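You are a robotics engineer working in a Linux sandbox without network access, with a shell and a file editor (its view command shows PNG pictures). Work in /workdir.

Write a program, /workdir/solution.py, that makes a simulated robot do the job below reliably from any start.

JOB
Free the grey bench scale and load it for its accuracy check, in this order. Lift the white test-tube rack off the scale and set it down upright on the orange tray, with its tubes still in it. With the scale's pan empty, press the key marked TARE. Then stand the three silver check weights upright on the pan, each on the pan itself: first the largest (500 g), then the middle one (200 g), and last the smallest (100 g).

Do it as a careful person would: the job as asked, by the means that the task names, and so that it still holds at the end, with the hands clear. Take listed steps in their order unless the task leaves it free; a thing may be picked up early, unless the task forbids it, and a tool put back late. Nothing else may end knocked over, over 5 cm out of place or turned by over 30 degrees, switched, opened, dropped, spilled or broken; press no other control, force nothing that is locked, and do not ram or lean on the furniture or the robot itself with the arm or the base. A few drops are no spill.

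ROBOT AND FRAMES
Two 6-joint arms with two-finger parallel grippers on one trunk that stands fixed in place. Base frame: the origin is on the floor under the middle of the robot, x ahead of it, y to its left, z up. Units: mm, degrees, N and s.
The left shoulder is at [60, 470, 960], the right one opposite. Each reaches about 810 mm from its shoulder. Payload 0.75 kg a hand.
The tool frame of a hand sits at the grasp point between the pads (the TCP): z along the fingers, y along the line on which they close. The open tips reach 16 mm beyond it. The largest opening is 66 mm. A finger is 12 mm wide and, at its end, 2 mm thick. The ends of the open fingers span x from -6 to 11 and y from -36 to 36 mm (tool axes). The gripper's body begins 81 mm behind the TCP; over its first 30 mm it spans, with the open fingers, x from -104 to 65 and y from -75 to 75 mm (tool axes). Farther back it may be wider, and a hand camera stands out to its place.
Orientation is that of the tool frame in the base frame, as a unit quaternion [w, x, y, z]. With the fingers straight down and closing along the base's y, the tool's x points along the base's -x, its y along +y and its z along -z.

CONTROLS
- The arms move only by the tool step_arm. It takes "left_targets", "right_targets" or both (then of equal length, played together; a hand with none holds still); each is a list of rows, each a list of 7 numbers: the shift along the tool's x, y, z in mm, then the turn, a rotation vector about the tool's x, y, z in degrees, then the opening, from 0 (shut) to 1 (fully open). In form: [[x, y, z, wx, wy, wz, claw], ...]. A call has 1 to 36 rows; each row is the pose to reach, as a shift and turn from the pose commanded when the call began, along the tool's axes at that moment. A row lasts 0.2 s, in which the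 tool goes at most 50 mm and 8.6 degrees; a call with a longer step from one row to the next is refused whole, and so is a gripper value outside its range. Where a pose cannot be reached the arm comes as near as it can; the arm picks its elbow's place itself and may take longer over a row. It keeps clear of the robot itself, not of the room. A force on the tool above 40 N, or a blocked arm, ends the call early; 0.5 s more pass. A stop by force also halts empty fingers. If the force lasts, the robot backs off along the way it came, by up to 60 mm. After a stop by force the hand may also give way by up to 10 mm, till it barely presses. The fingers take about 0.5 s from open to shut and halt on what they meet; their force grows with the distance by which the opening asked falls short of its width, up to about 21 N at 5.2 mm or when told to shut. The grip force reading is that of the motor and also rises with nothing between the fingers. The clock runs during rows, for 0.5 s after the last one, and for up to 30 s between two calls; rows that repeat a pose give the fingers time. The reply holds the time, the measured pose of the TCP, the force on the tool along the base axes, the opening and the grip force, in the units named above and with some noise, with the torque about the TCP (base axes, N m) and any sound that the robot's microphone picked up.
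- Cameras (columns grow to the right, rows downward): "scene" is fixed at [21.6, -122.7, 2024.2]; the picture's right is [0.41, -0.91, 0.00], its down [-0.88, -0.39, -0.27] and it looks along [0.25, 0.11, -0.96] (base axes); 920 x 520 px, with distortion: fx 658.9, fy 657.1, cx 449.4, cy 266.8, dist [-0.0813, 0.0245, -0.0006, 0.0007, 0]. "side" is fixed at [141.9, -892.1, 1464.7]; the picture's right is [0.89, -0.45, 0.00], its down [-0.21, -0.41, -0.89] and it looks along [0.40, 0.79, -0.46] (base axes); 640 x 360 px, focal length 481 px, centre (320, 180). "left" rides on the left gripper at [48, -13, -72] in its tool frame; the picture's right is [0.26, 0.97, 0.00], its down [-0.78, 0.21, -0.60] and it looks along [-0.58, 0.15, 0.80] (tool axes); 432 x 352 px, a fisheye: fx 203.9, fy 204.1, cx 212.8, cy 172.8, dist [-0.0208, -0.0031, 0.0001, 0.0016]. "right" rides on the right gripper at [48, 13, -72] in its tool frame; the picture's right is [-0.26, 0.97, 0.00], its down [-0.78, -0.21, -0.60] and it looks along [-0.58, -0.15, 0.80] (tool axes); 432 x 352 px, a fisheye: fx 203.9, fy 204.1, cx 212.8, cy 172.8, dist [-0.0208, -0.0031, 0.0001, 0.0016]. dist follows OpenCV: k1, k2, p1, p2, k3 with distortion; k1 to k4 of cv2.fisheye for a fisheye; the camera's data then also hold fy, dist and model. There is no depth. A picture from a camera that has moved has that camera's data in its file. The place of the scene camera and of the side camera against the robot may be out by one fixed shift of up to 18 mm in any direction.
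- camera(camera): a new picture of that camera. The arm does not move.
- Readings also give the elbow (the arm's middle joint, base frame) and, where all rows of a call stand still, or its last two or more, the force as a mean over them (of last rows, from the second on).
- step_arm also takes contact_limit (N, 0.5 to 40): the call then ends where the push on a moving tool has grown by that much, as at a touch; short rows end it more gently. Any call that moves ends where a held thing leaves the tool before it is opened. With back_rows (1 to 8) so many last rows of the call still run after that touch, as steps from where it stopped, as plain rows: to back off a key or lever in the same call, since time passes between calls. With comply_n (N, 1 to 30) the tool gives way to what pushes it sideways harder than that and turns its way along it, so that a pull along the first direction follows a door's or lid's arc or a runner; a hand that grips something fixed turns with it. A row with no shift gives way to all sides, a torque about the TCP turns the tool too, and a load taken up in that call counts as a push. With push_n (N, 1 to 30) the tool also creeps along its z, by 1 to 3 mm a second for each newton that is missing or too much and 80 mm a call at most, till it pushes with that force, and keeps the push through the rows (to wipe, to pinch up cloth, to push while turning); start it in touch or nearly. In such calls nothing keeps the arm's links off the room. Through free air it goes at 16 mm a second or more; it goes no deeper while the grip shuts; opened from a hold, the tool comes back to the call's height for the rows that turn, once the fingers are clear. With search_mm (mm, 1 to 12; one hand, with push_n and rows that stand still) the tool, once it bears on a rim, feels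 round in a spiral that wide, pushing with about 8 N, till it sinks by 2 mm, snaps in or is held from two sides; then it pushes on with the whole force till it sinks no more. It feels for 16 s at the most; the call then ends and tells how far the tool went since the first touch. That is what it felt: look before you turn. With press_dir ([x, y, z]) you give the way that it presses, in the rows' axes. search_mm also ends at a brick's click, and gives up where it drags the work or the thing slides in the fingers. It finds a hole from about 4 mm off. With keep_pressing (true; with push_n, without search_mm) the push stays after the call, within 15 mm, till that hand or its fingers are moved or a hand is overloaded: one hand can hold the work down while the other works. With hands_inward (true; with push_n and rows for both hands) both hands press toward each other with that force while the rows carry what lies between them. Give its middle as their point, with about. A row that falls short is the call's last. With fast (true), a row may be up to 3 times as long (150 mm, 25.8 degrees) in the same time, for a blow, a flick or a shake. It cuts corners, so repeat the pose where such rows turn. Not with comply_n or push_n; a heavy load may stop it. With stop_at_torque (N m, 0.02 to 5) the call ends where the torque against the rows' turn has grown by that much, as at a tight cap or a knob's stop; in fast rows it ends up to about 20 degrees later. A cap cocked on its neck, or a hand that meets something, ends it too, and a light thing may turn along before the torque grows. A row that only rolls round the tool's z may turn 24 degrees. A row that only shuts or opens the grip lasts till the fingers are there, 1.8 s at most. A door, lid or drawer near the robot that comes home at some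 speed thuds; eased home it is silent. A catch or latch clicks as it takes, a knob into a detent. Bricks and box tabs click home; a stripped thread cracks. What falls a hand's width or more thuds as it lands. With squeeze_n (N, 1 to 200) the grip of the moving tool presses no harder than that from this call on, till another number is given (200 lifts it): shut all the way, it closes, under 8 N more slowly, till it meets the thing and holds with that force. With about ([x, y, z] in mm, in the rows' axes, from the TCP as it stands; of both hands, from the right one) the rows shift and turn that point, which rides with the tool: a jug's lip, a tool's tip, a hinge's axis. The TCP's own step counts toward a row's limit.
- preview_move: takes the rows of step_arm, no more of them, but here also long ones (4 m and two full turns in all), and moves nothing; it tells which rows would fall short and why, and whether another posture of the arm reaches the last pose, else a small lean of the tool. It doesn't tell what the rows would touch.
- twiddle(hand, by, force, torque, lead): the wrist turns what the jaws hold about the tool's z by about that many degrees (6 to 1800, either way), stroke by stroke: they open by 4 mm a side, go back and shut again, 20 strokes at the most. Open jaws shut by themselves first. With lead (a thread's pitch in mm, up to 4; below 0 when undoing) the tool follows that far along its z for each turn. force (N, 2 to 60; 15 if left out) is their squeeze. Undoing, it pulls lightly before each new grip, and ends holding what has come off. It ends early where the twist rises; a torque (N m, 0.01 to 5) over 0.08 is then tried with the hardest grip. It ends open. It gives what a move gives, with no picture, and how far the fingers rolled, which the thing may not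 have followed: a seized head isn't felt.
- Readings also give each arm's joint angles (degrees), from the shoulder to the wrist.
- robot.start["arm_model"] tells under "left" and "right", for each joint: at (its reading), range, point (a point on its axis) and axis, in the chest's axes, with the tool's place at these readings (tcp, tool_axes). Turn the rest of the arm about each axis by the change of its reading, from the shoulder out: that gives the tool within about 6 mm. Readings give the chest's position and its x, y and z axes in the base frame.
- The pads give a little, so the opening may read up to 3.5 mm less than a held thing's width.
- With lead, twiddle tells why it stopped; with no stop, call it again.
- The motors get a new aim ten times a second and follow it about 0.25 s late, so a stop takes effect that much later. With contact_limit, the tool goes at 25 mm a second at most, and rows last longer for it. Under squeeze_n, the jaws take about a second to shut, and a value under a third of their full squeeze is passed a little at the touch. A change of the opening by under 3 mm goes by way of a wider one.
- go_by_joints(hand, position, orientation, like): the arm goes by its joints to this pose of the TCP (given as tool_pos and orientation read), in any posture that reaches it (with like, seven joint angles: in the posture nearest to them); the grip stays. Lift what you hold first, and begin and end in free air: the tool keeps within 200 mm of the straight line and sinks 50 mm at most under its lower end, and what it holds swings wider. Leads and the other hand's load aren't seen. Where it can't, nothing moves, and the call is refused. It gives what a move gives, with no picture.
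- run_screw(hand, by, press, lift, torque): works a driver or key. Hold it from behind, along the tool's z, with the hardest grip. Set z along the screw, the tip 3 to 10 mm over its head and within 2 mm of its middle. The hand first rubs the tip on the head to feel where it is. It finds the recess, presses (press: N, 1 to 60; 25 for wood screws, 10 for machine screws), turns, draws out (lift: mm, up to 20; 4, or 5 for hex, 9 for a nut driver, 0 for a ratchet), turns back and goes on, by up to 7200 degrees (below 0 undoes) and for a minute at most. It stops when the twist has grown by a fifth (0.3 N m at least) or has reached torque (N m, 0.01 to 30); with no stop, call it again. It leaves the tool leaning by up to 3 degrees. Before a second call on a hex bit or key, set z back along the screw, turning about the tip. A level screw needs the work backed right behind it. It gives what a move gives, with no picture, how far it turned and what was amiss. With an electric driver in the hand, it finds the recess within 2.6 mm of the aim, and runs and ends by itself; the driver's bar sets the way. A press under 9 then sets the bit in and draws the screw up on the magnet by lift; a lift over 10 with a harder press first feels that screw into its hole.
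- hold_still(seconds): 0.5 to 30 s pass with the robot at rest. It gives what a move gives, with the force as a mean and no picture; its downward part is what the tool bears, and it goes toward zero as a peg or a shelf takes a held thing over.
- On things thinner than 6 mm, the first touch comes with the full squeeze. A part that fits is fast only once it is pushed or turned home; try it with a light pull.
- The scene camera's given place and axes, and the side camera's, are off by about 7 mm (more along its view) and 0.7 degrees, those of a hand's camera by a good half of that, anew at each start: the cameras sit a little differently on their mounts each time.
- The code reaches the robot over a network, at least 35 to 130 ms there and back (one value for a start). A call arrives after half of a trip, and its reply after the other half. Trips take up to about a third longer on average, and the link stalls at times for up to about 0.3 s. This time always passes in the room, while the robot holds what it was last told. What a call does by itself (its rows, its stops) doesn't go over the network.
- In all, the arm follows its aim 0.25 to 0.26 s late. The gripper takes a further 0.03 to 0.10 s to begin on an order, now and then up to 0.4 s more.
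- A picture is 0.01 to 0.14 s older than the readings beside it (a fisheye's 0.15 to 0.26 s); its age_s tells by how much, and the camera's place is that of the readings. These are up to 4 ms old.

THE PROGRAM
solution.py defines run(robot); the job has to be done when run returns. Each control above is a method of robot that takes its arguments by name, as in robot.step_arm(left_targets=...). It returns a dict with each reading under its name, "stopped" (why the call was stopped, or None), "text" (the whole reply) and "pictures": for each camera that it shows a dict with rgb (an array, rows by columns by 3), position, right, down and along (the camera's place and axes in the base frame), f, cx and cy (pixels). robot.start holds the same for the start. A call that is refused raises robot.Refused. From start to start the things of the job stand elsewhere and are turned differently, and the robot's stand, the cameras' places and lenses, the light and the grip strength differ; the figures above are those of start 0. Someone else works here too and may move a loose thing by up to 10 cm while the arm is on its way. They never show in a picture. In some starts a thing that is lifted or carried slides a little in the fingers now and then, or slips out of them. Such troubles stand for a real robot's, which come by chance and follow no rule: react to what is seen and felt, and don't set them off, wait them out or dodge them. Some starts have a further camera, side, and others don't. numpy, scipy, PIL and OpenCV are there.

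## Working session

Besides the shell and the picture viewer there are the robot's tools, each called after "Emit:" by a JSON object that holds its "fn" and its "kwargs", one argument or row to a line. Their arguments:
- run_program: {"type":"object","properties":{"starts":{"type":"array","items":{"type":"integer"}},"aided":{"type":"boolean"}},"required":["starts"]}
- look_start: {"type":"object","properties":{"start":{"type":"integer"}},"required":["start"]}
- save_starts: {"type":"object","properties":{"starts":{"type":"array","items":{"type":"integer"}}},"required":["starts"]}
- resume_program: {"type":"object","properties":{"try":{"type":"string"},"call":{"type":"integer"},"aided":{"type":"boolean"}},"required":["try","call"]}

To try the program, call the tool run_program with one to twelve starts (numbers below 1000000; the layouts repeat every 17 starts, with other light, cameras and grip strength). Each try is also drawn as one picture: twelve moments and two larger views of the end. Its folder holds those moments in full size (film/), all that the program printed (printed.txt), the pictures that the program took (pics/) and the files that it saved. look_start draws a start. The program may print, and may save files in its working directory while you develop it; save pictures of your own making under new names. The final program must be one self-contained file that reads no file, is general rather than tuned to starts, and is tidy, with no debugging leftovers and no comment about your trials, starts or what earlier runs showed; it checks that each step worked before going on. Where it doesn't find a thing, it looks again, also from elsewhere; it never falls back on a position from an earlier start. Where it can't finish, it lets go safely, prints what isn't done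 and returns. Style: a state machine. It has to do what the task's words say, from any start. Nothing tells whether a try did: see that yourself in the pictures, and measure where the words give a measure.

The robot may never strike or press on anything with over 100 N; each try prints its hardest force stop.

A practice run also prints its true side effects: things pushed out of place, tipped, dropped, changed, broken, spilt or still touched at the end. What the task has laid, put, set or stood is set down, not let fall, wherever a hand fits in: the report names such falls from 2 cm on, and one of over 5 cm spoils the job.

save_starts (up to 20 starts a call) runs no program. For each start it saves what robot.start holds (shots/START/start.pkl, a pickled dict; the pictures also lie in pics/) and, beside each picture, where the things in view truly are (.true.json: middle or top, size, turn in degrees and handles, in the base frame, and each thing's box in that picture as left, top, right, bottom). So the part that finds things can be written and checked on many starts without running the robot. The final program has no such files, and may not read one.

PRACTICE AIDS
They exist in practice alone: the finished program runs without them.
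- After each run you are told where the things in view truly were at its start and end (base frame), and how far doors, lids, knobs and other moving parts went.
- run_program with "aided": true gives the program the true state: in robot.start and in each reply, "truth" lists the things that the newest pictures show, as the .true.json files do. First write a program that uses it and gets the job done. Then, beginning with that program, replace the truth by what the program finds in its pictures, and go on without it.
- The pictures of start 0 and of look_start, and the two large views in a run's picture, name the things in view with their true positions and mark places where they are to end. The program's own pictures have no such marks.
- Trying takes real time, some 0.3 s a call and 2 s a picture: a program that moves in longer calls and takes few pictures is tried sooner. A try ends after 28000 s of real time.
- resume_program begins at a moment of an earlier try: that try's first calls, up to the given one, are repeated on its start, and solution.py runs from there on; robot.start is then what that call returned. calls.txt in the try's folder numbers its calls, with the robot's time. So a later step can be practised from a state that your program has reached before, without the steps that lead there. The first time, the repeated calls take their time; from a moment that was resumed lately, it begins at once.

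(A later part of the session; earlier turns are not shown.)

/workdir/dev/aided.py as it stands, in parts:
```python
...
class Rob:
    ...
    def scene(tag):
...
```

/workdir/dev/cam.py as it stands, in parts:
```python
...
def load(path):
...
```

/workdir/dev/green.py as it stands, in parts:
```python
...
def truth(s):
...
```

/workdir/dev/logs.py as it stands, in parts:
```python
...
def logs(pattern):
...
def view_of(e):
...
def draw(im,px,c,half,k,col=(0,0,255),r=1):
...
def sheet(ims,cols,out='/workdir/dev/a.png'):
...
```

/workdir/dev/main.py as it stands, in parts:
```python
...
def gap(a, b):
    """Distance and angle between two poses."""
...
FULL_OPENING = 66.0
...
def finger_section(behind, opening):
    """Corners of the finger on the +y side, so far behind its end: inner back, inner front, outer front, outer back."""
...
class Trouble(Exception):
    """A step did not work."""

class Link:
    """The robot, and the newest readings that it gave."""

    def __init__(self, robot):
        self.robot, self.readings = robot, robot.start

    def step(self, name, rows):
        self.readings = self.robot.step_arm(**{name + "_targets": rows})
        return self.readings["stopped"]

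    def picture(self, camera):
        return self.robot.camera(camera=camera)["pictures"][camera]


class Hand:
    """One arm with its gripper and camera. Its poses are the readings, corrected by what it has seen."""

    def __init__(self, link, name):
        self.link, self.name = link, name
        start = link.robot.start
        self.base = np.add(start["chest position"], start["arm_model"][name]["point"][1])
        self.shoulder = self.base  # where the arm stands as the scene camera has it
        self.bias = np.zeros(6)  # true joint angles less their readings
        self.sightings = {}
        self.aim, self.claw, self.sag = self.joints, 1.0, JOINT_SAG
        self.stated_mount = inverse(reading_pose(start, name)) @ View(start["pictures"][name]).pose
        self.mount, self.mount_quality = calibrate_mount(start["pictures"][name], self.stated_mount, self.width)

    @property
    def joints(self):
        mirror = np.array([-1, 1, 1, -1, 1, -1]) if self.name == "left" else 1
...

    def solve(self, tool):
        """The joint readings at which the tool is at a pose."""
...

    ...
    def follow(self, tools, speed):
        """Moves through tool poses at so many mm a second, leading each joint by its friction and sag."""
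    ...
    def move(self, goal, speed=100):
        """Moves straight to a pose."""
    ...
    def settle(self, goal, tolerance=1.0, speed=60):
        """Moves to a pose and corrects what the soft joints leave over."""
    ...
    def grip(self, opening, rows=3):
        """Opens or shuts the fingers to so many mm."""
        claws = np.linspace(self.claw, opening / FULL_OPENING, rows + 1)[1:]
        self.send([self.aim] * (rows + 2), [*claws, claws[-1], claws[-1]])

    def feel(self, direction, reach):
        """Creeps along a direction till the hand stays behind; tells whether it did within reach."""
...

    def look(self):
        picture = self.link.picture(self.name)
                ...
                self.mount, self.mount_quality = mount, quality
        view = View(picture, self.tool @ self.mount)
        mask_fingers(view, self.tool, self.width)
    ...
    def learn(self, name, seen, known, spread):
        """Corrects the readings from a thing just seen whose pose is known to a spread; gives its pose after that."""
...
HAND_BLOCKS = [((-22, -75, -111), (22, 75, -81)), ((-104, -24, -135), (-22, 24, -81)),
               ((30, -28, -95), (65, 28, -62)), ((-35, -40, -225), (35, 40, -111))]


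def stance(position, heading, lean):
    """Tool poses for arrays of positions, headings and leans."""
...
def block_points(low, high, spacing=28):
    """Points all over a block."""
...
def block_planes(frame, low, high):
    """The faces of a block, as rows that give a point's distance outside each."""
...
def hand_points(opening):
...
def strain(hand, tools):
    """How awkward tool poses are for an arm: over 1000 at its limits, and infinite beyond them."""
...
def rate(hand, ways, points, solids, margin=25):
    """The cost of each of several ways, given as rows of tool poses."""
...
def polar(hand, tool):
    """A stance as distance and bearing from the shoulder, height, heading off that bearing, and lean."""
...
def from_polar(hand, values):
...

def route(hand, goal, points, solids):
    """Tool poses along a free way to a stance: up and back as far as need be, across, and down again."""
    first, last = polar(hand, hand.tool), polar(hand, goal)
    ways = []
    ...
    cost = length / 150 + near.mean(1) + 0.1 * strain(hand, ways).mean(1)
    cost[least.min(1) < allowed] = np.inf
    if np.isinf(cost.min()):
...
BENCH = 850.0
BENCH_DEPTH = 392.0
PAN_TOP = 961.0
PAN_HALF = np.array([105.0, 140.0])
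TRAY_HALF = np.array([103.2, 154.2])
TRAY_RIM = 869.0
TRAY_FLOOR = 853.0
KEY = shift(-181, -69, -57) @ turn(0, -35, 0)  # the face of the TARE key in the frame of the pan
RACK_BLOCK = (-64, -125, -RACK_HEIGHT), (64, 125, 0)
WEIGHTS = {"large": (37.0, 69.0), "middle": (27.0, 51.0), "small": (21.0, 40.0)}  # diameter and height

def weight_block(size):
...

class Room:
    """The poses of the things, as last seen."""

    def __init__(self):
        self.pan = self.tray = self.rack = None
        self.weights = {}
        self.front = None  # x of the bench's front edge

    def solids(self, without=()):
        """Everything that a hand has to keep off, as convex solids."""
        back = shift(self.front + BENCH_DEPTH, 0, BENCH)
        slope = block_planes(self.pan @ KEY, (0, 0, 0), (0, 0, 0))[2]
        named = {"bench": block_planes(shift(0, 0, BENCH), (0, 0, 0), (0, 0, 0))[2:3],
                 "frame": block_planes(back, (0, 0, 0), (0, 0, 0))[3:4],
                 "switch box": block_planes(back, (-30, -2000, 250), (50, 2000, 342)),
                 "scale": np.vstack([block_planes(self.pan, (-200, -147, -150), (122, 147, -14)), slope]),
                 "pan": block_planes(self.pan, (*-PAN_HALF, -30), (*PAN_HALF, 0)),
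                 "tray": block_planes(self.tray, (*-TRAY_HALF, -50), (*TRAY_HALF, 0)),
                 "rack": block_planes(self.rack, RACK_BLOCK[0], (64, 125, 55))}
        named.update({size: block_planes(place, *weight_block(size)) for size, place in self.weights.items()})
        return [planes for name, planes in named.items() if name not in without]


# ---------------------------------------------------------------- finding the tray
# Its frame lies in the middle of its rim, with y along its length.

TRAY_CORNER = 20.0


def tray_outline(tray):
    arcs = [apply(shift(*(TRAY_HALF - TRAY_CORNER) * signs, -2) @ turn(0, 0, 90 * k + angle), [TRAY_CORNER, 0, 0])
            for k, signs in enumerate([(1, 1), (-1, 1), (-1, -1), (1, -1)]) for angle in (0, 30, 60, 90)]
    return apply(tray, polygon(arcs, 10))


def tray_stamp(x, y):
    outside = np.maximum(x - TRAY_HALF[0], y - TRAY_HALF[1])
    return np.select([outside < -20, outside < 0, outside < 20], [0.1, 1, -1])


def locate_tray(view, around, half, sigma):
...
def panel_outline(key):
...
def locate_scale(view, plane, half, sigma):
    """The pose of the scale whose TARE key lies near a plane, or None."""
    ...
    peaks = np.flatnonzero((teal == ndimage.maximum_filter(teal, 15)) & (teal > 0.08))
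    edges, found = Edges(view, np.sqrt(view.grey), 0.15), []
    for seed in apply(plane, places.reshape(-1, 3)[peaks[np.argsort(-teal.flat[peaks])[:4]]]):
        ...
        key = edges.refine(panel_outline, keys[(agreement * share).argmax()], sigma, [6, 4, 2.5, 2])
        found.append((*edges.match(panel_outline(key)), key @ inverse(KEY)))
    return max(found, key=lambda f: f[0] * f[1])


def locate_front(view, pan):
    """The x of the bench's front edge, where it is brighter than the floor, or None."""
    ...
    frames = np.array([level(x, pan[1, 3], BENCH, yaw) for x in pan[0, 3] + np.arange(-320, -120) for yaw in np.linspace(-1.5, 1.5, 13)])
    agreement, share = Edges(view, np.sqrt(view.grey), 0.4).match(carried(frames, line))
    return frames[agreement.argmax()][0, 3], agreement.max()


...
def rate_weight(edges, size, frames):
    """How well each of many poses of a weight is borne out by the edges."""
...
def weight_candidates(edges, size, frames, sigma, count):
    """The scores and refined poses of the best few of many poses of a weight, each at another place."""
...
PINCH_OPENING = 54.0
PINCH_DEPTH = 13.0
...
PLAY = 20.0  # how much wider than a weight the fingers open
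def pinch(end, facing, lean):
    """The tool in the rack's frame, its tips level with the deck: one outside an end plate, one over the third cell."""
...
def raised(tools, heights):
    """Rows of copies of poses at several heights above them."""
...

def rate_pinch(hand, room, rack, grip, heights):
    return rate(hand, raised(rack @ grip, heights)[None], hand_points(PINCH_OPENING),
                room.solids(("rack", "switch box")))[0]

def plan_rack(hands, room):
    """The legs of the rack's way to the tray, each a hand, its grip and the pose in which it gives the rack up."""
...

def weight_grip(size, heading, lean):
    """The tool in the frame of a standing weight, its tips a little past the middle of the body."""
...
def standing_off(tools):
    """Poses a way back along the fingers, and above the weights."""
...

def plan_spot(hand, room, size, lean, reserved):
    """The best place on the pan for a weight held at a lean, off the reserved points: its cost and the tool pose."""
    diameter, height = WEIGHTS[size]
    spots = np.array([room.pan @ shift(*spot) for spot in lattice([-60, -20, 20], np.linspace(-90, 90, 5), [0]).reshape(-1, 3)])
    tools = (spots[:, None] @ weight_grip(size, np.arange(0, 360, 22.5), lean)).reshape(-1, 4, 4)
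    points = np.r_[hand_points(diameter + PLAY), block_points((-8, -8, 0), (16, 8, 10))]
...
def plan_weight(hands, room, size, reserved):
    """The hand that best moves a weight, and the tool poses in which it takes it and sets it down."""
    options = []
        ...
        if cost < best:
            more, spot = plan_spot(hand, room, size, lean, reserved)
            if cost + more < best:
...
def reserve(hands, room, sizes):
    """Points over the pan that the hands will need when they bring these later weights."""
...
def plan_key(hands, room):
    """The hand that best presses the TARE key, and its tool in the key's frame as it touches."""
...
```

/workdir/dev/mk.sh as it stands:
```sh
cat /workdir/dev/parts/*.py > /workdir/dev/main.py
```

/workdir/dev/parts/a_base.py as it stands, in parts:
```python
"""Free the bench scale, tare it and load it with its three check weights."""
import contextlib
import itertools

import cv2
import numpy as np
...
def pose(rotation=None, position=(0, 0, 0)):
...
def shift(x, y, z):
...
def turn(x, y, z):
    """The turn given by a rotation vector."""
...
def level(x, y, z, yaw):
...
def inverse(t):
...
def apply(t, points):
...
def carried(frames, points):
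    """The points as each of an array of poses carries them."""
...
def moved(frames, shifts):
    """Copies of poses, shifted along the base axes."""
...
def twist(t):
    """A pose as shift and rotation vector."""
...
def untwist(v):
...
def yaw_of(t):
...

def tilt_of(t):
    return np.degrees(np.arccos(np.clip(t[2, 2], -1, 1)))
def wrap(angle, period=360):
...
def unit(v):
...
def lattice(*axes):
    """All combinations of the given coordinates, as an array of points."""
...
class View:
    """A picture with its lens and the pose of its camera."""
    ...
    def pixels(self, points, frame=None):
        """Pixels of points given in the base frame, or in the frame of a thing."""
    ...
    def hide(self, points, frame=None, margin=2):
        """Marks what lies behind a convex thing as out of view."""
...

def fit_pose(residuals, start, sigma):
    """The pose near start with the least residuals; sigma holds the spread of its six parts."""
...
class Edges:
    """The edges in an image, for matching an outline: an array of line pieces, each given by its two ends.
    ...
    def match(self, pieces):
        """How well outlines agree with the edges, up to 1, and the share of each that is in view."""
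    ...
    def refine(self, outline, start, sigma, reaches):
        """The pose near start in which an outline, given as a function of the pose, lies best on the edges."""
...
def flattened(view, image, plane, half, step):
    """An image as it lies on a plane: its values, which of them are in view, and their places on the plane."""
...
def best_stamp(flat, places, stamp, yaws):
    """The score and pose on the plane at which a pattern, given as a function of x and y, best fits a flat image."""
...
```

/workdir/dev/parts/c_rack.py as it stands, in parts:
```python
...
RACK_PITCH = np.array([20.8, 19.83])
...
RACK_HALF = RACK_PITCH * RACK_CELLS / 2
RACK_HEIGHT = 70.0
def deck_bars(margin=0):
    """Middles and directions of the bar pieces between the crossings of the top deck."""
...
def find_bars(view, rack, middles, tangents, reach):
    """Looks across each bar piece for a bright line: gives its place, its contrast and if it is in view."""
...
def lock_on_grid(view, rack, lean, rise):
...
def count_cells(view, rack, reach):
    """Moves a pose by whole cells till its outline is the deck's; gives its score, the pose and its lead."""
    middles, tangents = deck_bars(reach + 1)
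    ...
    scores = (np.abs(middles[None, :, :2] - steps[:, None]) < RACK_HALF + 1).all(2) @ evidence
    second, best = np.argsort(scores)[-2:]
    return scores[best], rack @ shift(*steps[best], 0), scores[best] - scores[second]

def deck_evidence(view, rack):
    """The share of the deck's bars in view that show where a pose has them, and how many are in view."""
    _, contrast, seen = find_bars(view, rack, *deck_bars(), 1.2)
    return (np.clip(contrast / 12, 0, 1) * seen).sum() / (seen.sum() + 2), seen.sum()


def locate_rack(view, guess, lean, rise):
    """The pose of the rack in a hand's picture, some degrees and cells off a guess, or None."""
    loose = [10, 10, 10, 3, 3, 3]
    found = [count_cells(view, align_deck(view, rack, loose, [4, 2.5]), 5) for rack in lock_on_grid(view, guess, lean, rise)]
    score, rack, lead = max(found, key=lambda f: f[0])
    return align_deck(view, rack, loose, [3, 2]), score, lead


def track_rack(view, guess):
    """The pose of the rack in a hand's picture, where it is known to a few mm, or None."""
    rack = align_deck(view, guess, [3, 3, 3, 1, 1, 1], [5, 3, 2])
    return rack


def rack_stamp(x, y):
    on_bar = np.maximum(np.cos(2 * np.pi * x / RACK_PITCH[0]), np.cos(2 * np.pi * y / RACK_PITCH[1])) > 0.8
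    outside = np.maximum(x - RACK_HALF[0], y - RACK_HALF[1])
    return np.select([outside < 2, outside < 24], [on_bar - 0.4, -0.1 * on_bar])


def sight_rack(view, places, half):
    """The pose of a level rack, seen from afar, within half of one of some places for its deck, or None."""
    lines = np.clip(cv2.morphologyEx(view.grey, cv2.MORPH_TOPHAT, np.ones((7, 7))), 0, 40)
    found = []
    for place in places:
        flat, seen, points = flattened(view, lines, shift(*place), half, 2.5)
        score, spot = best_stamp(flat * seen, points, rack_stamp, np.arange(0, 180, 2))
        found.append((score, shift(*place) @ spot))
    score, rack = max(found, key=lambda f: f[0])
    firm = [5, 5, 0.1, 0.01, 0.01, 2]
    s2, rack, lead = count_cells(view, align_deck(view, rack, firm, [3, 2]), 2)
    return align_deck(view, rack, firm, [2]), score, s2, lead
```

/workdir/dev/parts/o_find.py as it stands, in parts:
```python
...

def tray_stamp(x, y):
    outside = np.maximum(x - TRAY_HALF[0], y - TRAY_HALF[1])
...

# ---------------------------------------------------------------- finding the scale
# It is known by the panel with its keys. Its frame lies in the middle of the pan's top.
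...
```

```bash
cd /workdir; python3 - <<'E'
p='dev/parts/o_find.py'; s=open(p).read()
a=s.index("def tray_stamp"); b=s.index("# ---------------------------------------------------------------- finding the scale")
s=s[:a]+'''def locate_tray(view, guess, half, swing, sigma):
    """The pose of the tray, up to half away from a guess and turned by up to swing, or None."""
    red, green, blue = np.moveaxis(view.rgb, -1, 0)
    orange = np.clip((red - blue) / (red + 25), 0, 0.65) * (green > blue - 10)
    flat, seen, places = flattened(view, orange, guess, half + TRAY_HALF, 4)
    _, place = best_stamp(((flat > 0.4) - 0.3) * seen, places, lambda x, y: (x < TRAY_HALF[0]) & (y < TRAY_HALF[1]),
                          np.arange(-swing, swing + 1, 3))
    edges = Edges(view, orange, 0.015)
    tray = edges.refine(tray_outline, guess @ place, sigma, [10, 5, 2.5])
    agreement, share = edges.match(tray_outline(tray))
    return tray, agreement, share


'''+s[b:]
open(p,'w').write(s)
p='dev/parts/c_rack.py'; s=open(p).read()
a=s.index("def track_rack"); b=s.index("def rack_stamp")
s=s[:a]+'''def track_rack(view, guess, pivot):
    """The pose of the rack in a hand's picture, where a point of it is within half a cell of its guess, or None."""
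    found = [align_deck(view, guess, [3, 3, 3, 1, 1, 1], [5, 3, 2])]
    for rack in lock_on_grid(view, guess, 7.5, 12):
        rack = align_deck(view, rack, [10, 10, 10, 3, 3, 3], [4, 2.5])
        off = apply(inverse(rack) @ guess, pivot) - pivot
        found.append(rack @ shift(*np.round(off[:2] / RACK_PITCH) * RACK_PITCH, 0))
    evidence = np.array([deck_evidence(view, rack)[0] for rack in found])
    best = np.argmax(evidence + 0.1 * (np.arange(len(found)) == 0))
    return found[best], evidence


'''+s[b:]
open(p,'w').write(s)
E
sh dev/mk.sh; cd dev; cat > t_hand.py <<'E'
from logs import *
import time
rng=np.random.default_rng(1)
for run in sorted({e['run'] for e in logs('011*')}):
    prev=None
    for e in logs(run):
        if e['tag'] not in('rack','held','overtray','rackset','scene_over'): continue
        v=view_of(e); t=e['truth']['test-tube rack']; Rt=level(*np.add(t['centre'],[0,0,34]),wrap(t['yaw'],180))
        tt=e['truth']['orange tray']; T=level(*tt['centre'][:2],TRAY_RIM,tt['yaw']); G=T@level(*rng.uniform(-60,60,2),0,rng.uniform(-15,15))
        if e['hand'] is None:
            tr,a,sh=locate_tray(v,G,110,45,[10,10,20,.7,.7,5]); print(run[4:],'scene','tray %s %.1f  %.2f %.2f'%((inverse(T)@tr)[:3,3],wrap(yaw_of(tr)-yaw_of(T),180),a,sh)); continue
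        up=(e['tool']-Rt)[2,3]
        if up>30:
            R,sc,lead=locate_rack(v,Rt@untwist([8,-30,4,1,2,-3]),4.5,12); how='wide'; prev=inverse(Rt)@R; evs=''
        else:
            t0=time.time(); pv=apply(inverse(Rt),e['tool'][:3,3])*[1,1,0]
            R,evs=track_rack(v,Rt@prev@untwist([1.5,-1.5,1,.5,.5,.5]),pv); how='%.1fs'%(time.time()-t0)
            R2,_=track_rack(v,R@shift(*pv)@untwist([3,-2,-6,5,-3,2])@shift(*-pv),pv); evs=f'{(evs*100).round()} slip {np.array(gap(R,R2))}'
        d=inverse(Rt)@R; s=''
        if e['tag'] in('overtray','rackset'):
            v.hide(block_points((-63,-122,-70),(63,122,0)),R,2)
            tr,a,sh=locate_tray(v,G,110,45,[10,10,2,.7,.7,5]); s='tray %.1f %.2f %.2f'%(wrap(yaw_of(tr)-yaw_of(T),180),a,sh)
            s+=' rel %s'%((inverse(T)@tr)[:2,3]-(inverse(T)[:3,:3]@(R-Rt)[:3,3])[:2])
        if e['tag']!='rack': print(run[4:],e['tag'][:5],e['hand'][0],twist(d).round(),evs,s)
E
python3 t_hand.py | cut -c1-190
```

```text
start0 held r [-0.  0.  1. -0. -1.  0.] [80. 81. 82. 80.] slip [0.1 0.2] 
start0 held r [ 2.  1.  2. -2.  4.  0.] [89. 89. 65. 25.] slip [0.1 0.1] 
start0 held l [-4. -1.  6. -0.  1. -1.] [89. 89. 56. 29.] slip [0. 0.] 
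start0 overt l [-4.  3. 12. -1.  1. -3.] [95. 95. 40. 36.] slip [0.1 0.1] tray -0.5 0.67 0.11 rel [-7.6  2. ]
start0 scene tray [-13.3  -3.3  -8.3] 0.7  0.51 1.00
start0 overt l [-5.  2. 12. -0.  0. -3.] [96. 96. 39. 32.] slip [0.2 0.2] tray 0.4 0.63 0.10 rel [-9.8 -1.6]
start0 racks l [-1. -0. 13. -3. -2. -3.]  tray -0.9 0.77 0.33 rel [-6.   3.8]
start1 held r [-2.  1.  1.  0. -1.  1.] [86. 81. 51. 86.] slip [1.  0.8] 
start1 held r [-1.  2.  1. -0.  0. -0.] [86. 87. 47. 27.] slip [0.1 0.2] 
start1 held l [-5.  5.  1. -2. -0. -0.] [42. 83. 68. 80.] slip [1.1 0.5] 
start1 overt l [ 1.  4.  2.  2.  6. -0.] [90. 90. 48. 50.] slip [0.3 0.1] tray 17.4 0.61 0.04 rel [119.3  16.7]
start1 scene tray [-283.2 -283.7    0. ] 42.6  0.00 0.11
start1 overt l [-3.  6.  1.  0.  0.  0.] [45. 95. 42. 44.] slip [0. 0.] tray 1.2 0.74 0.14 rel [31.3 -0.1]
start1 racks l [-1.  6.  2. -0. -1.  0.]  tray 0.7 0.77 0.22 rel [-2.1  0.5]
start10 held l [-1.  0. -0.  0. -0. -0.] [69. 69. 67. 44.] slip [0.2 0.3] 
start10 overt l [-0.  5.  3. -1.  0. -0.] [50. 71. 72. 56.] slip [0.1 0.1] tray 0.2 0.75 0.16 rel [-6.5  0.6]
start10 scene tray [-18.4 -28.9  -1.7] 0.5  0.39 1.00
start10 overt l [-1.  5.  3.  0. -1.  0.] [57. 74. 74. 45.] slip [0.  0.1] tray 0.0 0.78 0.33 rel [-0.5  0.3]
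start10 racks l [ 0.  5.  2.  0. -1.  0.]  tray 0.2 0.78 0.49 rel [0.  1.3]
start13 held l [-0.  1.  1.  0.  0.  0.] [89. 89. 83. 33.] slip [0.  0.2] 
start13 overt l [ 1. -1. -1.  1.  3. -1.] [91. 92. 54. 44.] slip [0.  0.1] tray -3.1 0.73 0.08 rel [-9. -3.]
start13 scene tray [-2.3 -7.2 -5.6] -0.5  0.65 1.00
start13 overt l [-2. -1. -1. -0. -0.  0.] [93. 93. 56. 47.] slip [0.1 0.1] tray -2.7 0.72 0.07 rel [-5.4 -3. ]
start13 racks l [-2. -0. -1.  0.  1. -1.]  tray -1.0 0.76 0.24 rel [-0.8 -1.1]
start4 held r [-0. -0.  1. -0.  0.  0.] [88. 88. 43. 40.] slip [0.1 0.2] 
start4 held r [ 1.  1.  2. -0. -0. -0.] [87. 90. 61. 90.] slip [0.3 0.3] 
start4 held l [ 1.  1.  3. -1. -1.  0.] [94. 94. 52. 44.] slip [0. 0.] 
start4 overt l [-1.  1.  2.  0. -0.  0.] [97. 97. 97. 91.] slip [0.  0.1] tray 0.9 0.79 0.44 rel [ 0.2 -0.6]
start4 scene tray [-6.3 -9.9 -8.3] 0.5  0.56 1.00
start4 overt l [-1.  1.  2.  0.  0.  1.] [96. 96. 96. 91.] slip [0.  0.1] tray 1.0 0.79 0.34 rel [-0.9 -1.1]
start4 racks l [-1. -0.  4. -1.  0.  1.]  tray 0.9 0.78 0.56 rel [ 0.1 -0.6]
start9 held r [ 1.  1.  0. -2.  3. -0.] [84. 84. 48. 38.] slip [0.1 0.1] 
start9 held r [-1.  1.  3. -0. -0. -0.] [91. 91. 79. 49.] slip [0.1 0.1] 
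start9 held l [-1.  1.  2.  0.  0. -0.] [91. 93. 69. 38.] slip [0.1 0.1] 
start9 overt l [-0.  1.  2. -1. -0.  0.] [91. 91. 40. 30.] slip [0.2 0.1] tray -2.7 0.71 0.07 rel [7.1 4. ]
start9 scene tray [-179.9  -10.5  -19.8] -0.0  0.46 0.42
start9 overt l [-1.  2.  3. -0.  0. -0.] [91. 91. 43. 34.] slip [0.2 0.1] tray 0.3 0.73 0.07 rel [0.4 0.1]
start9 racks l [-0.  1.  3. -0. -0. -0.]  tray 0.2 0.75 0.24 rel [ 0.5 -0.4]
```

```bash
cd /workdir/dev; cat > t_tray.py <<'E'
from logs import *
rng=np.random.default_rng(1); ims=[]
for e in logs('011*'):
    if e['tag']!='overtray': continue
    v=view_of(e); t=e['truth']['test-tube rack']; Rt=level(*np.add(t['centre'],[0,0,34]),wrap(t['yaw'],180))
    tt=e['truth']['orange tray']; T=level(*tt['centre'][:2],TRAY_RIM,tt['yaw'])
    pv=apply(inverse(Rt),e['tool'][:3,3])*[1,1,0]; R,_=track_rack(v,Rt,pv)
    v.hide(block_points((-63,-122,-70),(63,122,0)),R,2)
    red,green,blue=np.moveaxis(v.rgb,-1,0); orange=np.clip((red-blue)/(red+25),0,.65)*(green>blue-10); E=Edges(v,orange,.015); out=[]
    for k in range(6):
        G=T@level(*rng.normal(0,5,2),0,rng.normal(0,.7))
        tr=E.refine(tray_outline,G,[6,6,2,.5,.5,.7],[14,7,3]); out.append((inverse(T)@tr)[:2,3]-(inverse(T)[:3,:3]@(R-Rt)[:3,3])[:2])
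    a,s=E.match(tray_outline(tr)); print(e['run'],np.mean(out,0),np.std(out,0),round(a,2),round(s,2),(R-Rt)[2,3].round())
    im=(e['pic']['rgb'][:,:,::-1]*(0.55+0.45*v.clear[...,None])).astype(np.uint8).copy(); draw(im,v.pixels(tray_outline(tr)[:,0]),0,0,1,(0,255,0)); ims.append(im)
sheet(ims,4)
E
python3 t_tray.py
```

```text
011_start0 [-7.9  1.9] [0.5 0.3] 0.67 0.11 13.0
011_start0 [-10.   -1.3] [2.1 0.2] 0.19 0.1 13.0
011_start1 [ 3.7 -0.9] [0.5 0.4] 0.68 0.04 2.0
011_start1 [-1.1  1.1] [2.1 0.7] 0.63 0.1 1.0
011_start10 [1.3 0.6] [3. 0.] 0.76 0.17 3.0
011_start10 [-0.5  0.4] [0.  0.1] 0.78 0.33 3.0
011_start13 [-2.3  0.8] [1.7 1.1] 0.73 0.08 -1.0
011_start13 [0.6 0.4] [0.8 0.5] 0.73 0.08 -2.0
011_start4 [ 0.1 -0.7] [0.  0.1] 0.79 0.44 2.0
011_start4 [-0.9 -1.1] [0.1 0.1] 0.79 0.34 2.0
011_start9 [1.4 0.7] [1.6 1. ] 0.72 0.07 2.0
011_start9 [1.1 0.3] [1.2 0.8] 0.73 0.07 3.0
```

View /workdir/dev/a.png

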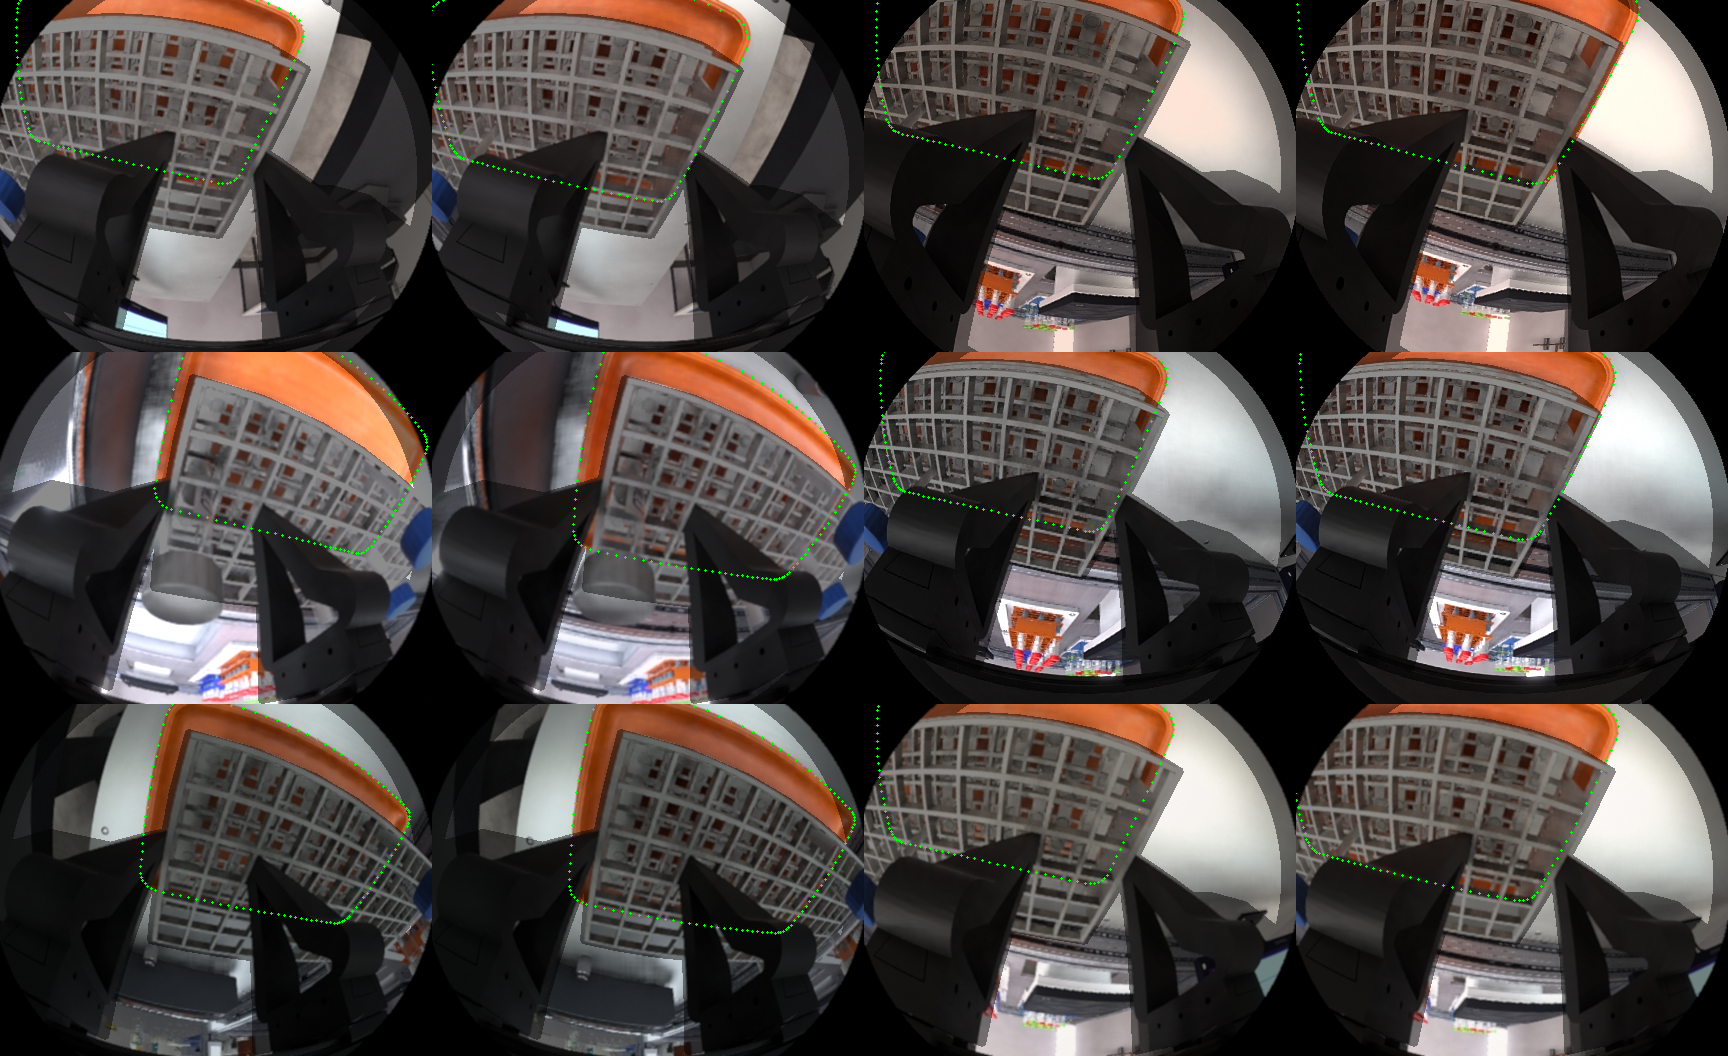

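```bash
cd /workdir/dev; cat > t_whand.py <<'E'
from logs import *
import time
rng=np.random.default_rng(1); R={}
g=lattice(np.arange(-18,18.1,1.5),np.arange(-18,18.1,1.5),[-4,0,4]).reshape(-1,3)
for e in [*logs('009*'),*logs('011*')]:
    if e['tag'][:2] not in('w_','h_','p_'): continue
    size=e['tag'][2:]; t=e['truth'][size+' check weight']
    if t['tilt']>3: continue
    v=view_of(e); W=shift(*t['centre'][:2],t['foot_top_z'][0]); d=np.linalg.norm((e['tool']-W)[:3,3])
    if d>130: continue
    E=Edges(v,np.sqrt(v.grey),0.05,False); G=shift(*rng.normal(0,3,2),0)@W; t0=time.time()
    f=lambda s,G:max(weight_candidates(E,s,moved(G,g),[3,3,2,1.5,1.5,.01],1),key=lambda f:f[0],default=(0,G))
    sc,F=f(size,G); t1=time.time()-t0
    other=max(f(s,G)[0] for s in WEIGHTS if s!=size)
    a=rng.uniform(0,6.3); empty=f(size,shift(70*np.cos(a),70*np.sin(a),0)@G)[0]
    key=e['tag'][0]+('far' if d>70 else 'mid' if d>45 else 'in'); R.setdefault(key,[]).append([sc*100,other*100,empty*100,*twist(inverse(W)@F)[:5],t1])
for k,r in R.items():
    r=np.array(r); print(k,len(r),'true',np.sort(r[:,0])[:4].round(),r[:,0].mean().round(),'lead',np.sort(r[:,0]-r[:,1])[:4].round(),'empty',np.sort(r[:,2])[-3:].round(),'err',r[:,3:8].mean(0),r[:,3:8].std(0),r[:,8].mean().round(1))
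E
python3 t_whand.py
```

```text
wfar 25 true [39. 41. 41. 42.] 54.0 lead [10. 13. 15. 15.] empty [17. 20. 21.] err [-1.1  0.   2.  -0.4  0.5] [1.4 2.7 1.9 1.  1.1] 0.1
win 17 true [31. 32. 32. 33.] 46.0 lead [ 6.  8.  9. 11.] empty [14. 27. 29.] err [-0.8 -0.5  2.2 -0.2 -0.1] [3.6 3.  1.8 0.7 1.1] 0.1
wmid 13 true [39. 42. 42. 42.] 48.0 lead [ 3.  7. 11. 16.] empty [18. 22. 26.] err [-1.7  0.2  2.6 -0.2  0.5] [1.9 2.7 1.4 1.2 1.3] 0.1
hin 29 true [20. 21. 22. 28.] 36.0 lead [-1.  2.  2.  3.] empty [23. 23. 25.] err [-0.8  0.6  2.4 -0.2  0.2] [2.9 1.9 1.5 0.9 1.2] 0.1
pfar 14 true [23. 31. 32. 34.] 42.0 lead [2. 5. 8. 9.] empty [21. 24. 25.] err [-0.9  0.7 -0.  -0.5  0.4] [5.7 1.7 2.5 0.6 1. ] 0.1
```

```bash
cd /workdir
python3 - <<'E'
import sys,json; sys.path.insert(0,'dev')
from logs import *
for s in range(17):
    ths=[t for c in ['scene','right','left','side'] for t in json.load(open(f'shots/{s}/pics/000_{c}.true.json'))['things']]
    t=[t for t in ths if t['name']=='test-tube rack'][0]; R=level(*t['centre'][:2],1031,wrap(t['yaw'],180))
    out={(t['name'][:5],*apply(inverse(R),t['centre'])[:2].round().astype(int).tolist(),int(t['foot_top_z'][1]-1031)) for t in ths if 'tube' in t['name'] and 'rack' not in t['name'] and 'foot_top_z' in t and np.abs(apply(inverse(R),t['centre'])[:2]).max()<130}
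    if s<4 or s in (10,13): print(s,t['yaw'],sorted(out),[t['size'] for t in ths if 'cap' in t['name']][:1])
caps=np.array([(-52,10),(0,0)])
E
```

```text
0 -180.0 [('balan', 31, -50, 52), ('empty', -52, -30, 52), ('empty', -10, 10, 52), ('tube ', -52, -30, 54), ('tube ', -10, -109, 54), ('tube ', -10, 10, 54), ('tube ', 31, -50, 54), ('tube ', 52, 10, 54), ('waste', -10, -109, 52)] [[22.0, 22.0, 12.0]]
1 180.0 [('balan', 31, -50, 52), ('empty', -52, -30, 52), ('empty', -10, 10, 52), ('tube ', -52, -30, 54), ('tube ', -10, -109, 54), ('tube ', -10, 10, 54), ('tube ', 31, -50, 54), ('tube ', 52, 10, 54), ('waste', -10, -109, 52)] [[22.0, 22.0, 12.0]]
2 180.0 [('balan', 31, -50, 52), ('empty', -52, -30, 52), ('empty', -10, 10, 52), ('tube ', -52, -30, 54), ('tube ', -10, -109, 54), ('tube ', -10, 10, 54), ('tube ', 31, -50, 54), ('tube ', 52, 10, 54), ('waste', -10, -109, 52)] [[22.0, 22.0, 12.0]]
3 180.0 [('balan', 31, -50, 52), ('empty', -52, -30, 52), ('empty', -10, 10, 52), ('tube ', -52, -30, 54), ('tube ', -10, -109, 54), ('tube ', -10, 10, 54), ('tube ', 31, -50, 54), ('tube ', 52, 10, 54), ('waste', -10, -109, 52)] [[22.0, 22.0, 12.0]]
10 -180.0 [('empty', -52, -30, 52), ('empty', -10, 10, 52), ('tube ', -52, -30, 54), ('tube ', -10, -109, 54), ('tube ', -10, 10, 54), ('tube ', 31, -50, 54), ('waste', -10, -109, 52)] [[22.0, 22.0, 12.0]]
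13 -180.0 [('empty', -52, -30, 52), ('tube ', -52, -30, 54), ('tube ', -10, -109, 54), ('tube ', -10, 10, 54), ('tube ', 31, -50, 54), ('tube ', 52, 10, 54)] [[22.0, 22.0, 12.0]]
```

```bash
cd /workdir; python3 - <<'E'
import sys; sys.path.insert(0,'dev')
from logs import *
from t_plan import room_of,R
from green import truth
from scipy.spatial import ConvexHull
caps=[(31,-50),(-52,-30),(-10,10),(-10,-109),(52,10)]
P=np.array([[x+11*np.cos(a),y+11*np.sin(a),z] for x,y in caps for a in np.arange(0,6.28,.4) for z in (42,54)])
def solids(op):
    S=np.array([finger_section(b,op) for b in (0,15,30,42,55,70,85)]); S[4:,1:3,0]+=9
    return [ConvexHull((S[k:k+2]*[1,s,1]).reshape(-1,3)).equations for s in (1,-1) for k in range(6)]+[block_planes(np.eye(4),*b) for b in HAND_BLOCKS]
for key in itertools.product((-1,1),(0,180),(-10,0,7,14)):
    out=[]
    for op in (54,42):
        q=apply(inverse(shift(0,0,-13)@pinch(*key)),P); out.append(min((q@e[:,:3].T+e[:,3]).max(1).min() for e in solids(op)).round(1))
    print(key,np.array(out),end=' | ')
print()
for s in range(17):
    rb=R(); rb.start=pickle.load(open(f'shots/{s}/start.pkl','rb')); room=room_of(truth(s)); hands=[Hand(Link(rb),n) for n in ('left','right')]
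    print(s,[(h.name[0],[k for k in itertools.product((-1,1),(0,180),(-10,0,7,14)) if np.allclose(pinch(*k),g)][0]) for h,g,d in plan_rack(hands,room)],end='; ')
E
```

```text
(-1, 0, -10) [-4. -3.] | (-1, 0, 0) [2. 2.] | (-1, 0, 7) [2. 6.] | (-1, 0, 14) [-1.  5.] | (-1, 180, -10) [-6. -4.] | (-1, 180, 0) [-3. -3.] | (-1, 180, 7) [-3. -3.] | (-1, 180, 14) [-6. -5.] | (1, 0, -10) [17. 20.] | (1, 0, 0) [21. 26.] | (1, 0, 7) [21. 26.] | (1, 0, 14) [22. 27.] | (1, 180, -10) [20. 25.] | (1, 180, 0) [21. 26.] | (1, 180, 7) [19. 24.] | (1, 180, 14) [18. 19.] | 
0 [('r', (-1, 0, 7)), ('l', (1, 0, 7))]; 1 [('r', (-1, 0, 7)), ('l', (1, 0, 7))]; 2 [('r', (-1, 0, 7)), ('l', (1, 0, 7))]; 3 [('r', (-1, 0, 7)), ('l', (1, 0, 7))]; 4 [('r', (-1, 0, 7)), ('l', (1, 180, 0))]; 5 [('r', (-1, 0, 7)), ('l', (1, 0, 7))]; 6 [('r', (-1, 0, 14)), ('l', (1, 0, 7))]; 7 [('r', (-1, 0, 7)), ('l', (1, 0, 7))]; 8 [('r', (-1, 0, 14)), ('l', (1, 0, 7))]; 9 [('r', (-1, 0, 14)), ('l', (1, 0, 7))]; 10 [('l', (-1, 0, 0))]; 11 [('r', (-1, 0, 14)), ('l', (1, 0, 7))]; 12 [('r', (-1, 0, 7)), ('l', (1, 0, 7))]; 13 [('l', (1, 0, 7))]; 14 [('r', (-1, 0, 7)), ('l', (1, 0, 7))]; 15 [('l', (1, 0, 7))]; 16 [('r', (-1, 0, 7)), ('l', (1, 0, 7))]; 
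```

```bash
cd /workdir; python3 - <<'E'
def edit(name, *pairs):
    p='dev/parts/'+name; s=open(p).read()
    for a,b in pairs:
        if isinstance(a,tuple):
            i=s.index(a[0]); j=s.index(a[1],i) if a[1] else len(s); s=s[:i]+b+s[j:]
        else:
            assert a in s,(name,a); s=s.replace(a,b)
    open(p,'w').write(s)
open('dev/ed.py','w').write('''def edit(name, *pairs):
    p='/workdir/dev/parts/'+name; s=open(p).read()
    for a,b in pairs:
        if isinstance(a,tuple):
            i=s.index(a[0]); j=s.index(a[1],i) if a[1] else len(s); s=s[:i]+b+s[j:]
        else:
            assert s.count(a)==1,(name,a,s.count(a)); s=s.replace(a,b)
    open(p,'w').write(s)
''')
edit('a_base.py',("import contextlib\nimport itertools\n","import contextlib\nimport itertools\nfrom dataclasses import dataclass\n"),
('''def tilt_of(t):''','''def levelled(t):
    return level(*t[:3, 3], yaw_of(t))


def tilt_of(t):'''),
('''def fit_pose(''','''LEVEL = [10, 10, 0.1, 0.01, 0.01, 3]  # the spread of a pose whose height is known and which stands level


def fit_pose('''))
edit('c_rack.py',
('''    """Moves a pose by whole cells till its outline is the deck's; gives its score, the pose and its lead."""''','''    """Moves a pose by whole cells till its outline is the deck's; gives its score and the pose."""'''),
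(('''    second, best = np.argsort''','def deck_evidence'),'''    return scores.max(), rack @ shift(*steps[scores.argmax()], 0)


'''),
(('def deck_evidence',None),'''def deck_evidence(view, rack):
    """The share of the deck's bars in view that show where a pose has them."""
    _, contrast, seen = find_bars(view, rack, *deck_bars(), 1.2)
    return (np.clip(contrast / 12, 0, 1) * seen).sum() / (seen.sum() + 3)


def deck_candidates(view, guess, lean, rise):
    return [align_deck(view, rack, [10, 10, 10, 3, 3, 3], [4, 2.5]) for rack in lock_on_grid(view, guess, lean, rise)]


def locate_rack(view, guess, lean, rise):
    """The pose of the rack in a hand's picture, some degrees and cells off a guess, or None."""
    found = [count_cells(view, rack, 6) for rack in deck_candidates(view, guess, lean, rise)]
    score, rack = max(found, key=lambda f: f[0])
    return align_deck(view, rack, [10, 10, 10, 3, 3, 3], [3, 2]) if score > 15 else None


def track_rack(view, guess, tool):
    """The pose of the rack whose end at the tool is within half a cell of a guess, or None."""
    end = (inverse(guess) @ tool)[:3, 3] * [1, 1, 0]
    found = [align_deck(view, guess, [3, 3, 3, 1, 1, 1], [5, 3, 2])]
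    for rack in deck_candidates(view, guess, 7.5, 12):
        cells = np.round((apply(inverse(rack) @ guess, end) - end)[:2] / RACK_PITCH)
        found.append(rack @ shift(*cells * RACK_PITCH, 0))
    evidence = np.array([deck_evidence(view, rack) for rack in found])
    evidence[0] += 0.1
    return found[evidence.argmax()] if evidence.max() > 0.58 else None


def rack_stamp(x, y):
    on_bar = np.maximum(np.cos(2 * np.pi * x / RACK_PITCH[0]), np.cos(2 * np.pi * y / RACK_PITCH[1])) > 0.8
    outside = np.maximum(x - RACK_HALF[0], y - RACK_HALF[1])
    return np.select([outside < 2, outside < 24], [on_bar - 0.4, -0.1 * on_bar])


def sight_rack(view, planes, half):
    """The pose of a rack seen from afar, with its deck on one of some level planes, or None."""
    lines = np.clip(cv2.morphologyEx(view.grey, cv2.MORPH_TOPHAT, np.ones((7, 7))), 0, 40)
    found = []
    for plane in planes:
        flat, seen, places = flattened(view, lines, plane, half, 2.5)
        score, place = best_stamp(flat * seen, places, rack_stamp, np.arange(-90, 90, 2))
        found.append((score, plane @ place))
    score, rack = count_cells(view, align_deck(view, max(found, key=lambda f: f[0])[1], LEVEL, [3, 2]), 2)
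    return levelled(align_deck(view, rack, LEVEL, [2])) if score > 25 else None
'''))
edit('e_hand.py',
(('class Link:','class Hand:'),'''class Link:
    """The robot, the newest readings that it gave, and the sounds that it has heard."""

    def __init__(self, robot):
        self.robot, self.readings, self.sounds = robot, robot.start, ""

    def step(self, name, rows):
        """Plays rows on one arm; tells why they were stopped, if they were."""
        try:
            self.readings = self.robot.step_arm(**{name + "_targets": rows})
        except self.robot.Refused as refusal:
            raise Trouble(f"a move of the {name} hand was refused: {refusal}") from refusal
        self.sounds += str(self.readings.get("heard") or "")
        return self.readings["stopped"]

    def picture(self, camera):
        return self.robot.camera(camera=camera)["pictures"][camera]


@dataclass
class Load:
    """What a hand holds."""

    name: str
    block: tuple  # two corners of the block that it fills
    held: np.ndarray  # its pose in the tool frame
    refuge: np.ndarray  # a pose in which it can be put down if all else fails


'''),
('''        self.sightings = {}
''','''        self.sightings = {}
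        self.load = None
        self.opening = FULL_OPENING  # how far the fingers were last opened
'''),
('''    def solve(self, tool):''','''    def points(self):
        """Points all over the hand and its load, in the tool frame."""
        points = hand_points(self.width)
        return np.r_[points, apply(self.load.held, block_points(*self.load.block, 35))] if self.load else points

    def solve(self, tool):'''),
('''        claws = np.linspace(''','''        self.opening = opening or self.opening
        claws = np.linspace('''),
('''    def look(self):''','''    def look(self, zoom=1):'''),
('''View(picture, self.tool @ self.mount)''','''View(picture, self.tool @ self.mount, zoom)'''))
edit('m_plan.py',
('''               ((30, -28, -95), (65, 28, -62)), ((-35, -40, -225), (35, 40, -111))]
''','''               ((30, -28, -95), (65, 28, -62)), ((-35, -40, -225), (35, 40, -111))]
FINGER_BLOCK = (-25, -58, -81), (25, 58, 15)
'''),
('''def route(hand, goal, points, solids):
    """Tool poses along a free way to a stance: up and back as far as need be, across, and down again."""
    first, last''','''def route(hand, goal, solids, brink):
    """Tool poses along a free way to a stance: up and back as far as need be, across, and down again.

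    A load is kept beyond the x of a brink, where that can be done."""
    points = hand.points()
    first, last'''),
('''    cost[least.min(1) < allowed]''','''    if hand.load:
        cost += np.maximum(brink + 30 - ways[..., 0, 3], 0).mean(1) / 10
    cost[least.min(1) < allowed]'''))
edit('n_room.py',(('class Room:',None),'''class Room:
    """The poses of the things as last seen; None or missing where they are not known."""

    def __init__(self):
        self.pan = self.tray = self.rack = None
        self.weights = {}
        self.front = None  # x of the bench's front edge

    def solids(self, without=()):
        """Everything that a hand has to keep off, as convex solids."""
        origin = (0, 0, 0)
        if self.front is None:
            return [block_planes(shift(0, 0, 1090), origin, origin)[2:3], block_planes(shift(520, 0, 0), origin, origin)[3:4]]
        back = shift(self.front + BENCH_DEPTH, 0, BENCH)
        slope = block_planes(self.pan @ KEY, origin, origin)[2]
        named = {"bench": block_planes(back, origin, origin)[2:3],
                 "frame": block_planes(back, origin, origin)[3:4],
                 "switch box": block_planes(back, (-30, -2000, 250), (50, 2000, 342)),
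                 "scale": np.vstack([block_planes(self.pan, *SCALE_BLOCK), slope]),
                 "pan": block_planes(self.pan, (*-PAN_HALF, -30), (*PAN_HALF, 0))}
        if self.tray is not None:
            named["tray"] = block_planes(self.tray, (*-TRAY_HALF, -50), (*TRAY_HALF, 0))
        if self.rack is not None:
            named["rack"] = block_planes(self.rack, *TUBES_BLOCK)
        named.update({size: block_planes(place, *weight_block(size)) for size, place in self.weights.items()})
        return [planes for name, planes in named.items() if name not in without]

    def beds(self):
        """The two poses in which the rack stands in the middle of the tray."""
        return [self.tray @ level(0, 0, TRAY_FLOOR + RACK_HEIGHT - TRAY_RIM, yaw) for yaw in (0, 180)]

    def rack_on_tray(self):
        if self.rack is None or self.tray is None:
            return False
        corners = apply(inverse(self.beds()[0]) @ self.rack, lattice([-1, 1], [-1, 1], [0]) * [*RACK_HALF, 0])
        return bool((np.abs(corners) < [*TRAY_HALF - 10, 12]).all())

    def on_pan(self, size):
        """Whether a weight stands upright on the pan."""
        if size not in self.weights or tilt_of(self.weights[size]) > 15:
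            return False
        foot = (inverse(self.pan) @ self.weights[size])[:3, 3]
        return bool((np.abs(foot) < [*PAN_HALF - WEIGHTS[size][0] / 2, 10]).all())
'''),
('''RACK_BLOCK = (-64, -125, -RACK_HEIGHT), (64, 125, 0)
''','''SCALE_BLOCK = (-200, -147, BENCH - PAN_TOP), (122, 147, -14)
RACK_BLOCK = (-64, -123, -RACK_HEIGHT), (64, 123, 0)
TUBES_BLOCK = RACK_BLOCK[0], (64, 123, 55)  # the rack with its tubes
'''))
edit('o_find.py',
(('def locate_tray','# ---------------------------------------------------------------- finding the scale'),'''def orangeness(view):
    red, green, blue = np.moveaxis(view.rgb, -1, 0)
    return np.clip((red - blue) / (red + 25), 0, 0.65) * (green > blue - 10)


def track_tray(view, guess, sigma):
    """The pose of the tray near a guess, or None unless both a long and a short side bear it out."""
    edges = Edges(view, orangeness(view), 0.015)
    tray = edges.refine(tray_outline, guess, sigma, [14, 7, 3])
    runs = np.abs(unit(np.diff(tray_outline(np.eye(4)), axis=1)[:, 0]))
    return tray if all(edges.match(tray_outline(tray)[runs[:, axis] > 0.5])[0] > 0.25 for axis in (0, 1)) else None


def locate_tray(view, plane, half, sigma):
    """The pose of the tray anywhere on a part of a plane, or None."""
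    flat, seen, places = flattened(view, orangeness(view), plane, half, 4)
    score, place = best_stamp(((flat > 0.4) - 0.1) * seen, places, lambda x, y: (x < TRAY_HALF[0]) & (y < TRAY_HALF[1]),
                              np.arange(-90, 90, 3))
    return track_tray(view, plane @ place, sigma) if score > 0.15 else None


'''),
('''        found.append((*edges.match(panel_outline(key)), key @ inverse(KEY)))
    return max(found, key=lambda f: f[0] * f[1])
''','''        agreement, share = edges.match(panel_outline(key))
        found.append((agreement * np.sqrt(share), key @ inverse(KEY)))
    return max(found, key=lambda f: f[0])[1]
'''),
('''    edges, found = Edges(view, np.sqrt(view.grey), 0.15), []''','''    edges, found = Edges(view, np.sqrt(view.grey), 0.1), [(0.3, None)]'''),
('''    agreement, share = Edges(view, np.sqrt(view.grey), 0.4).match(carried(frames, line))
    return frames[agreement.argmax()][0, 3], agreement.max()
''','''    agreement, _ = Edges(view, np.sqrt(view.grey), 0.4).match(carried(frames, line))
    return frames[agreement.argmax()][0, 3] if agreement.max() > 0.25 else None
'''))
open('dev/parts/o_find.py','a').write('''

def weight_edges(view):
    return Edges(view, np.sqrt(view.grey), 0.05, signed=False)


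def locate_weight(view, size, guess, reach, least):
    """The pose of a standing weight in a hand's picture, or None if no weight or one of another size is there."""
    edges, steps = weight_edges(view), np.arange(-reach, reach + 0.1, 1.5)
    frames = moved(guess, lattice(steps, steps, [-4, 0, 4]).reshape(-1, 3))
    score, found = max(weight_candidates(edges, size, frames, [3, 3, 2, 1.5, 1.5, 0.01], 2) + [(least, None)], key=lambda f: f[0])
    if found is None:
        return None
    frames = frames[np.linalg.norm((frames - found)[:, :2, 3], axis=1) < 20]
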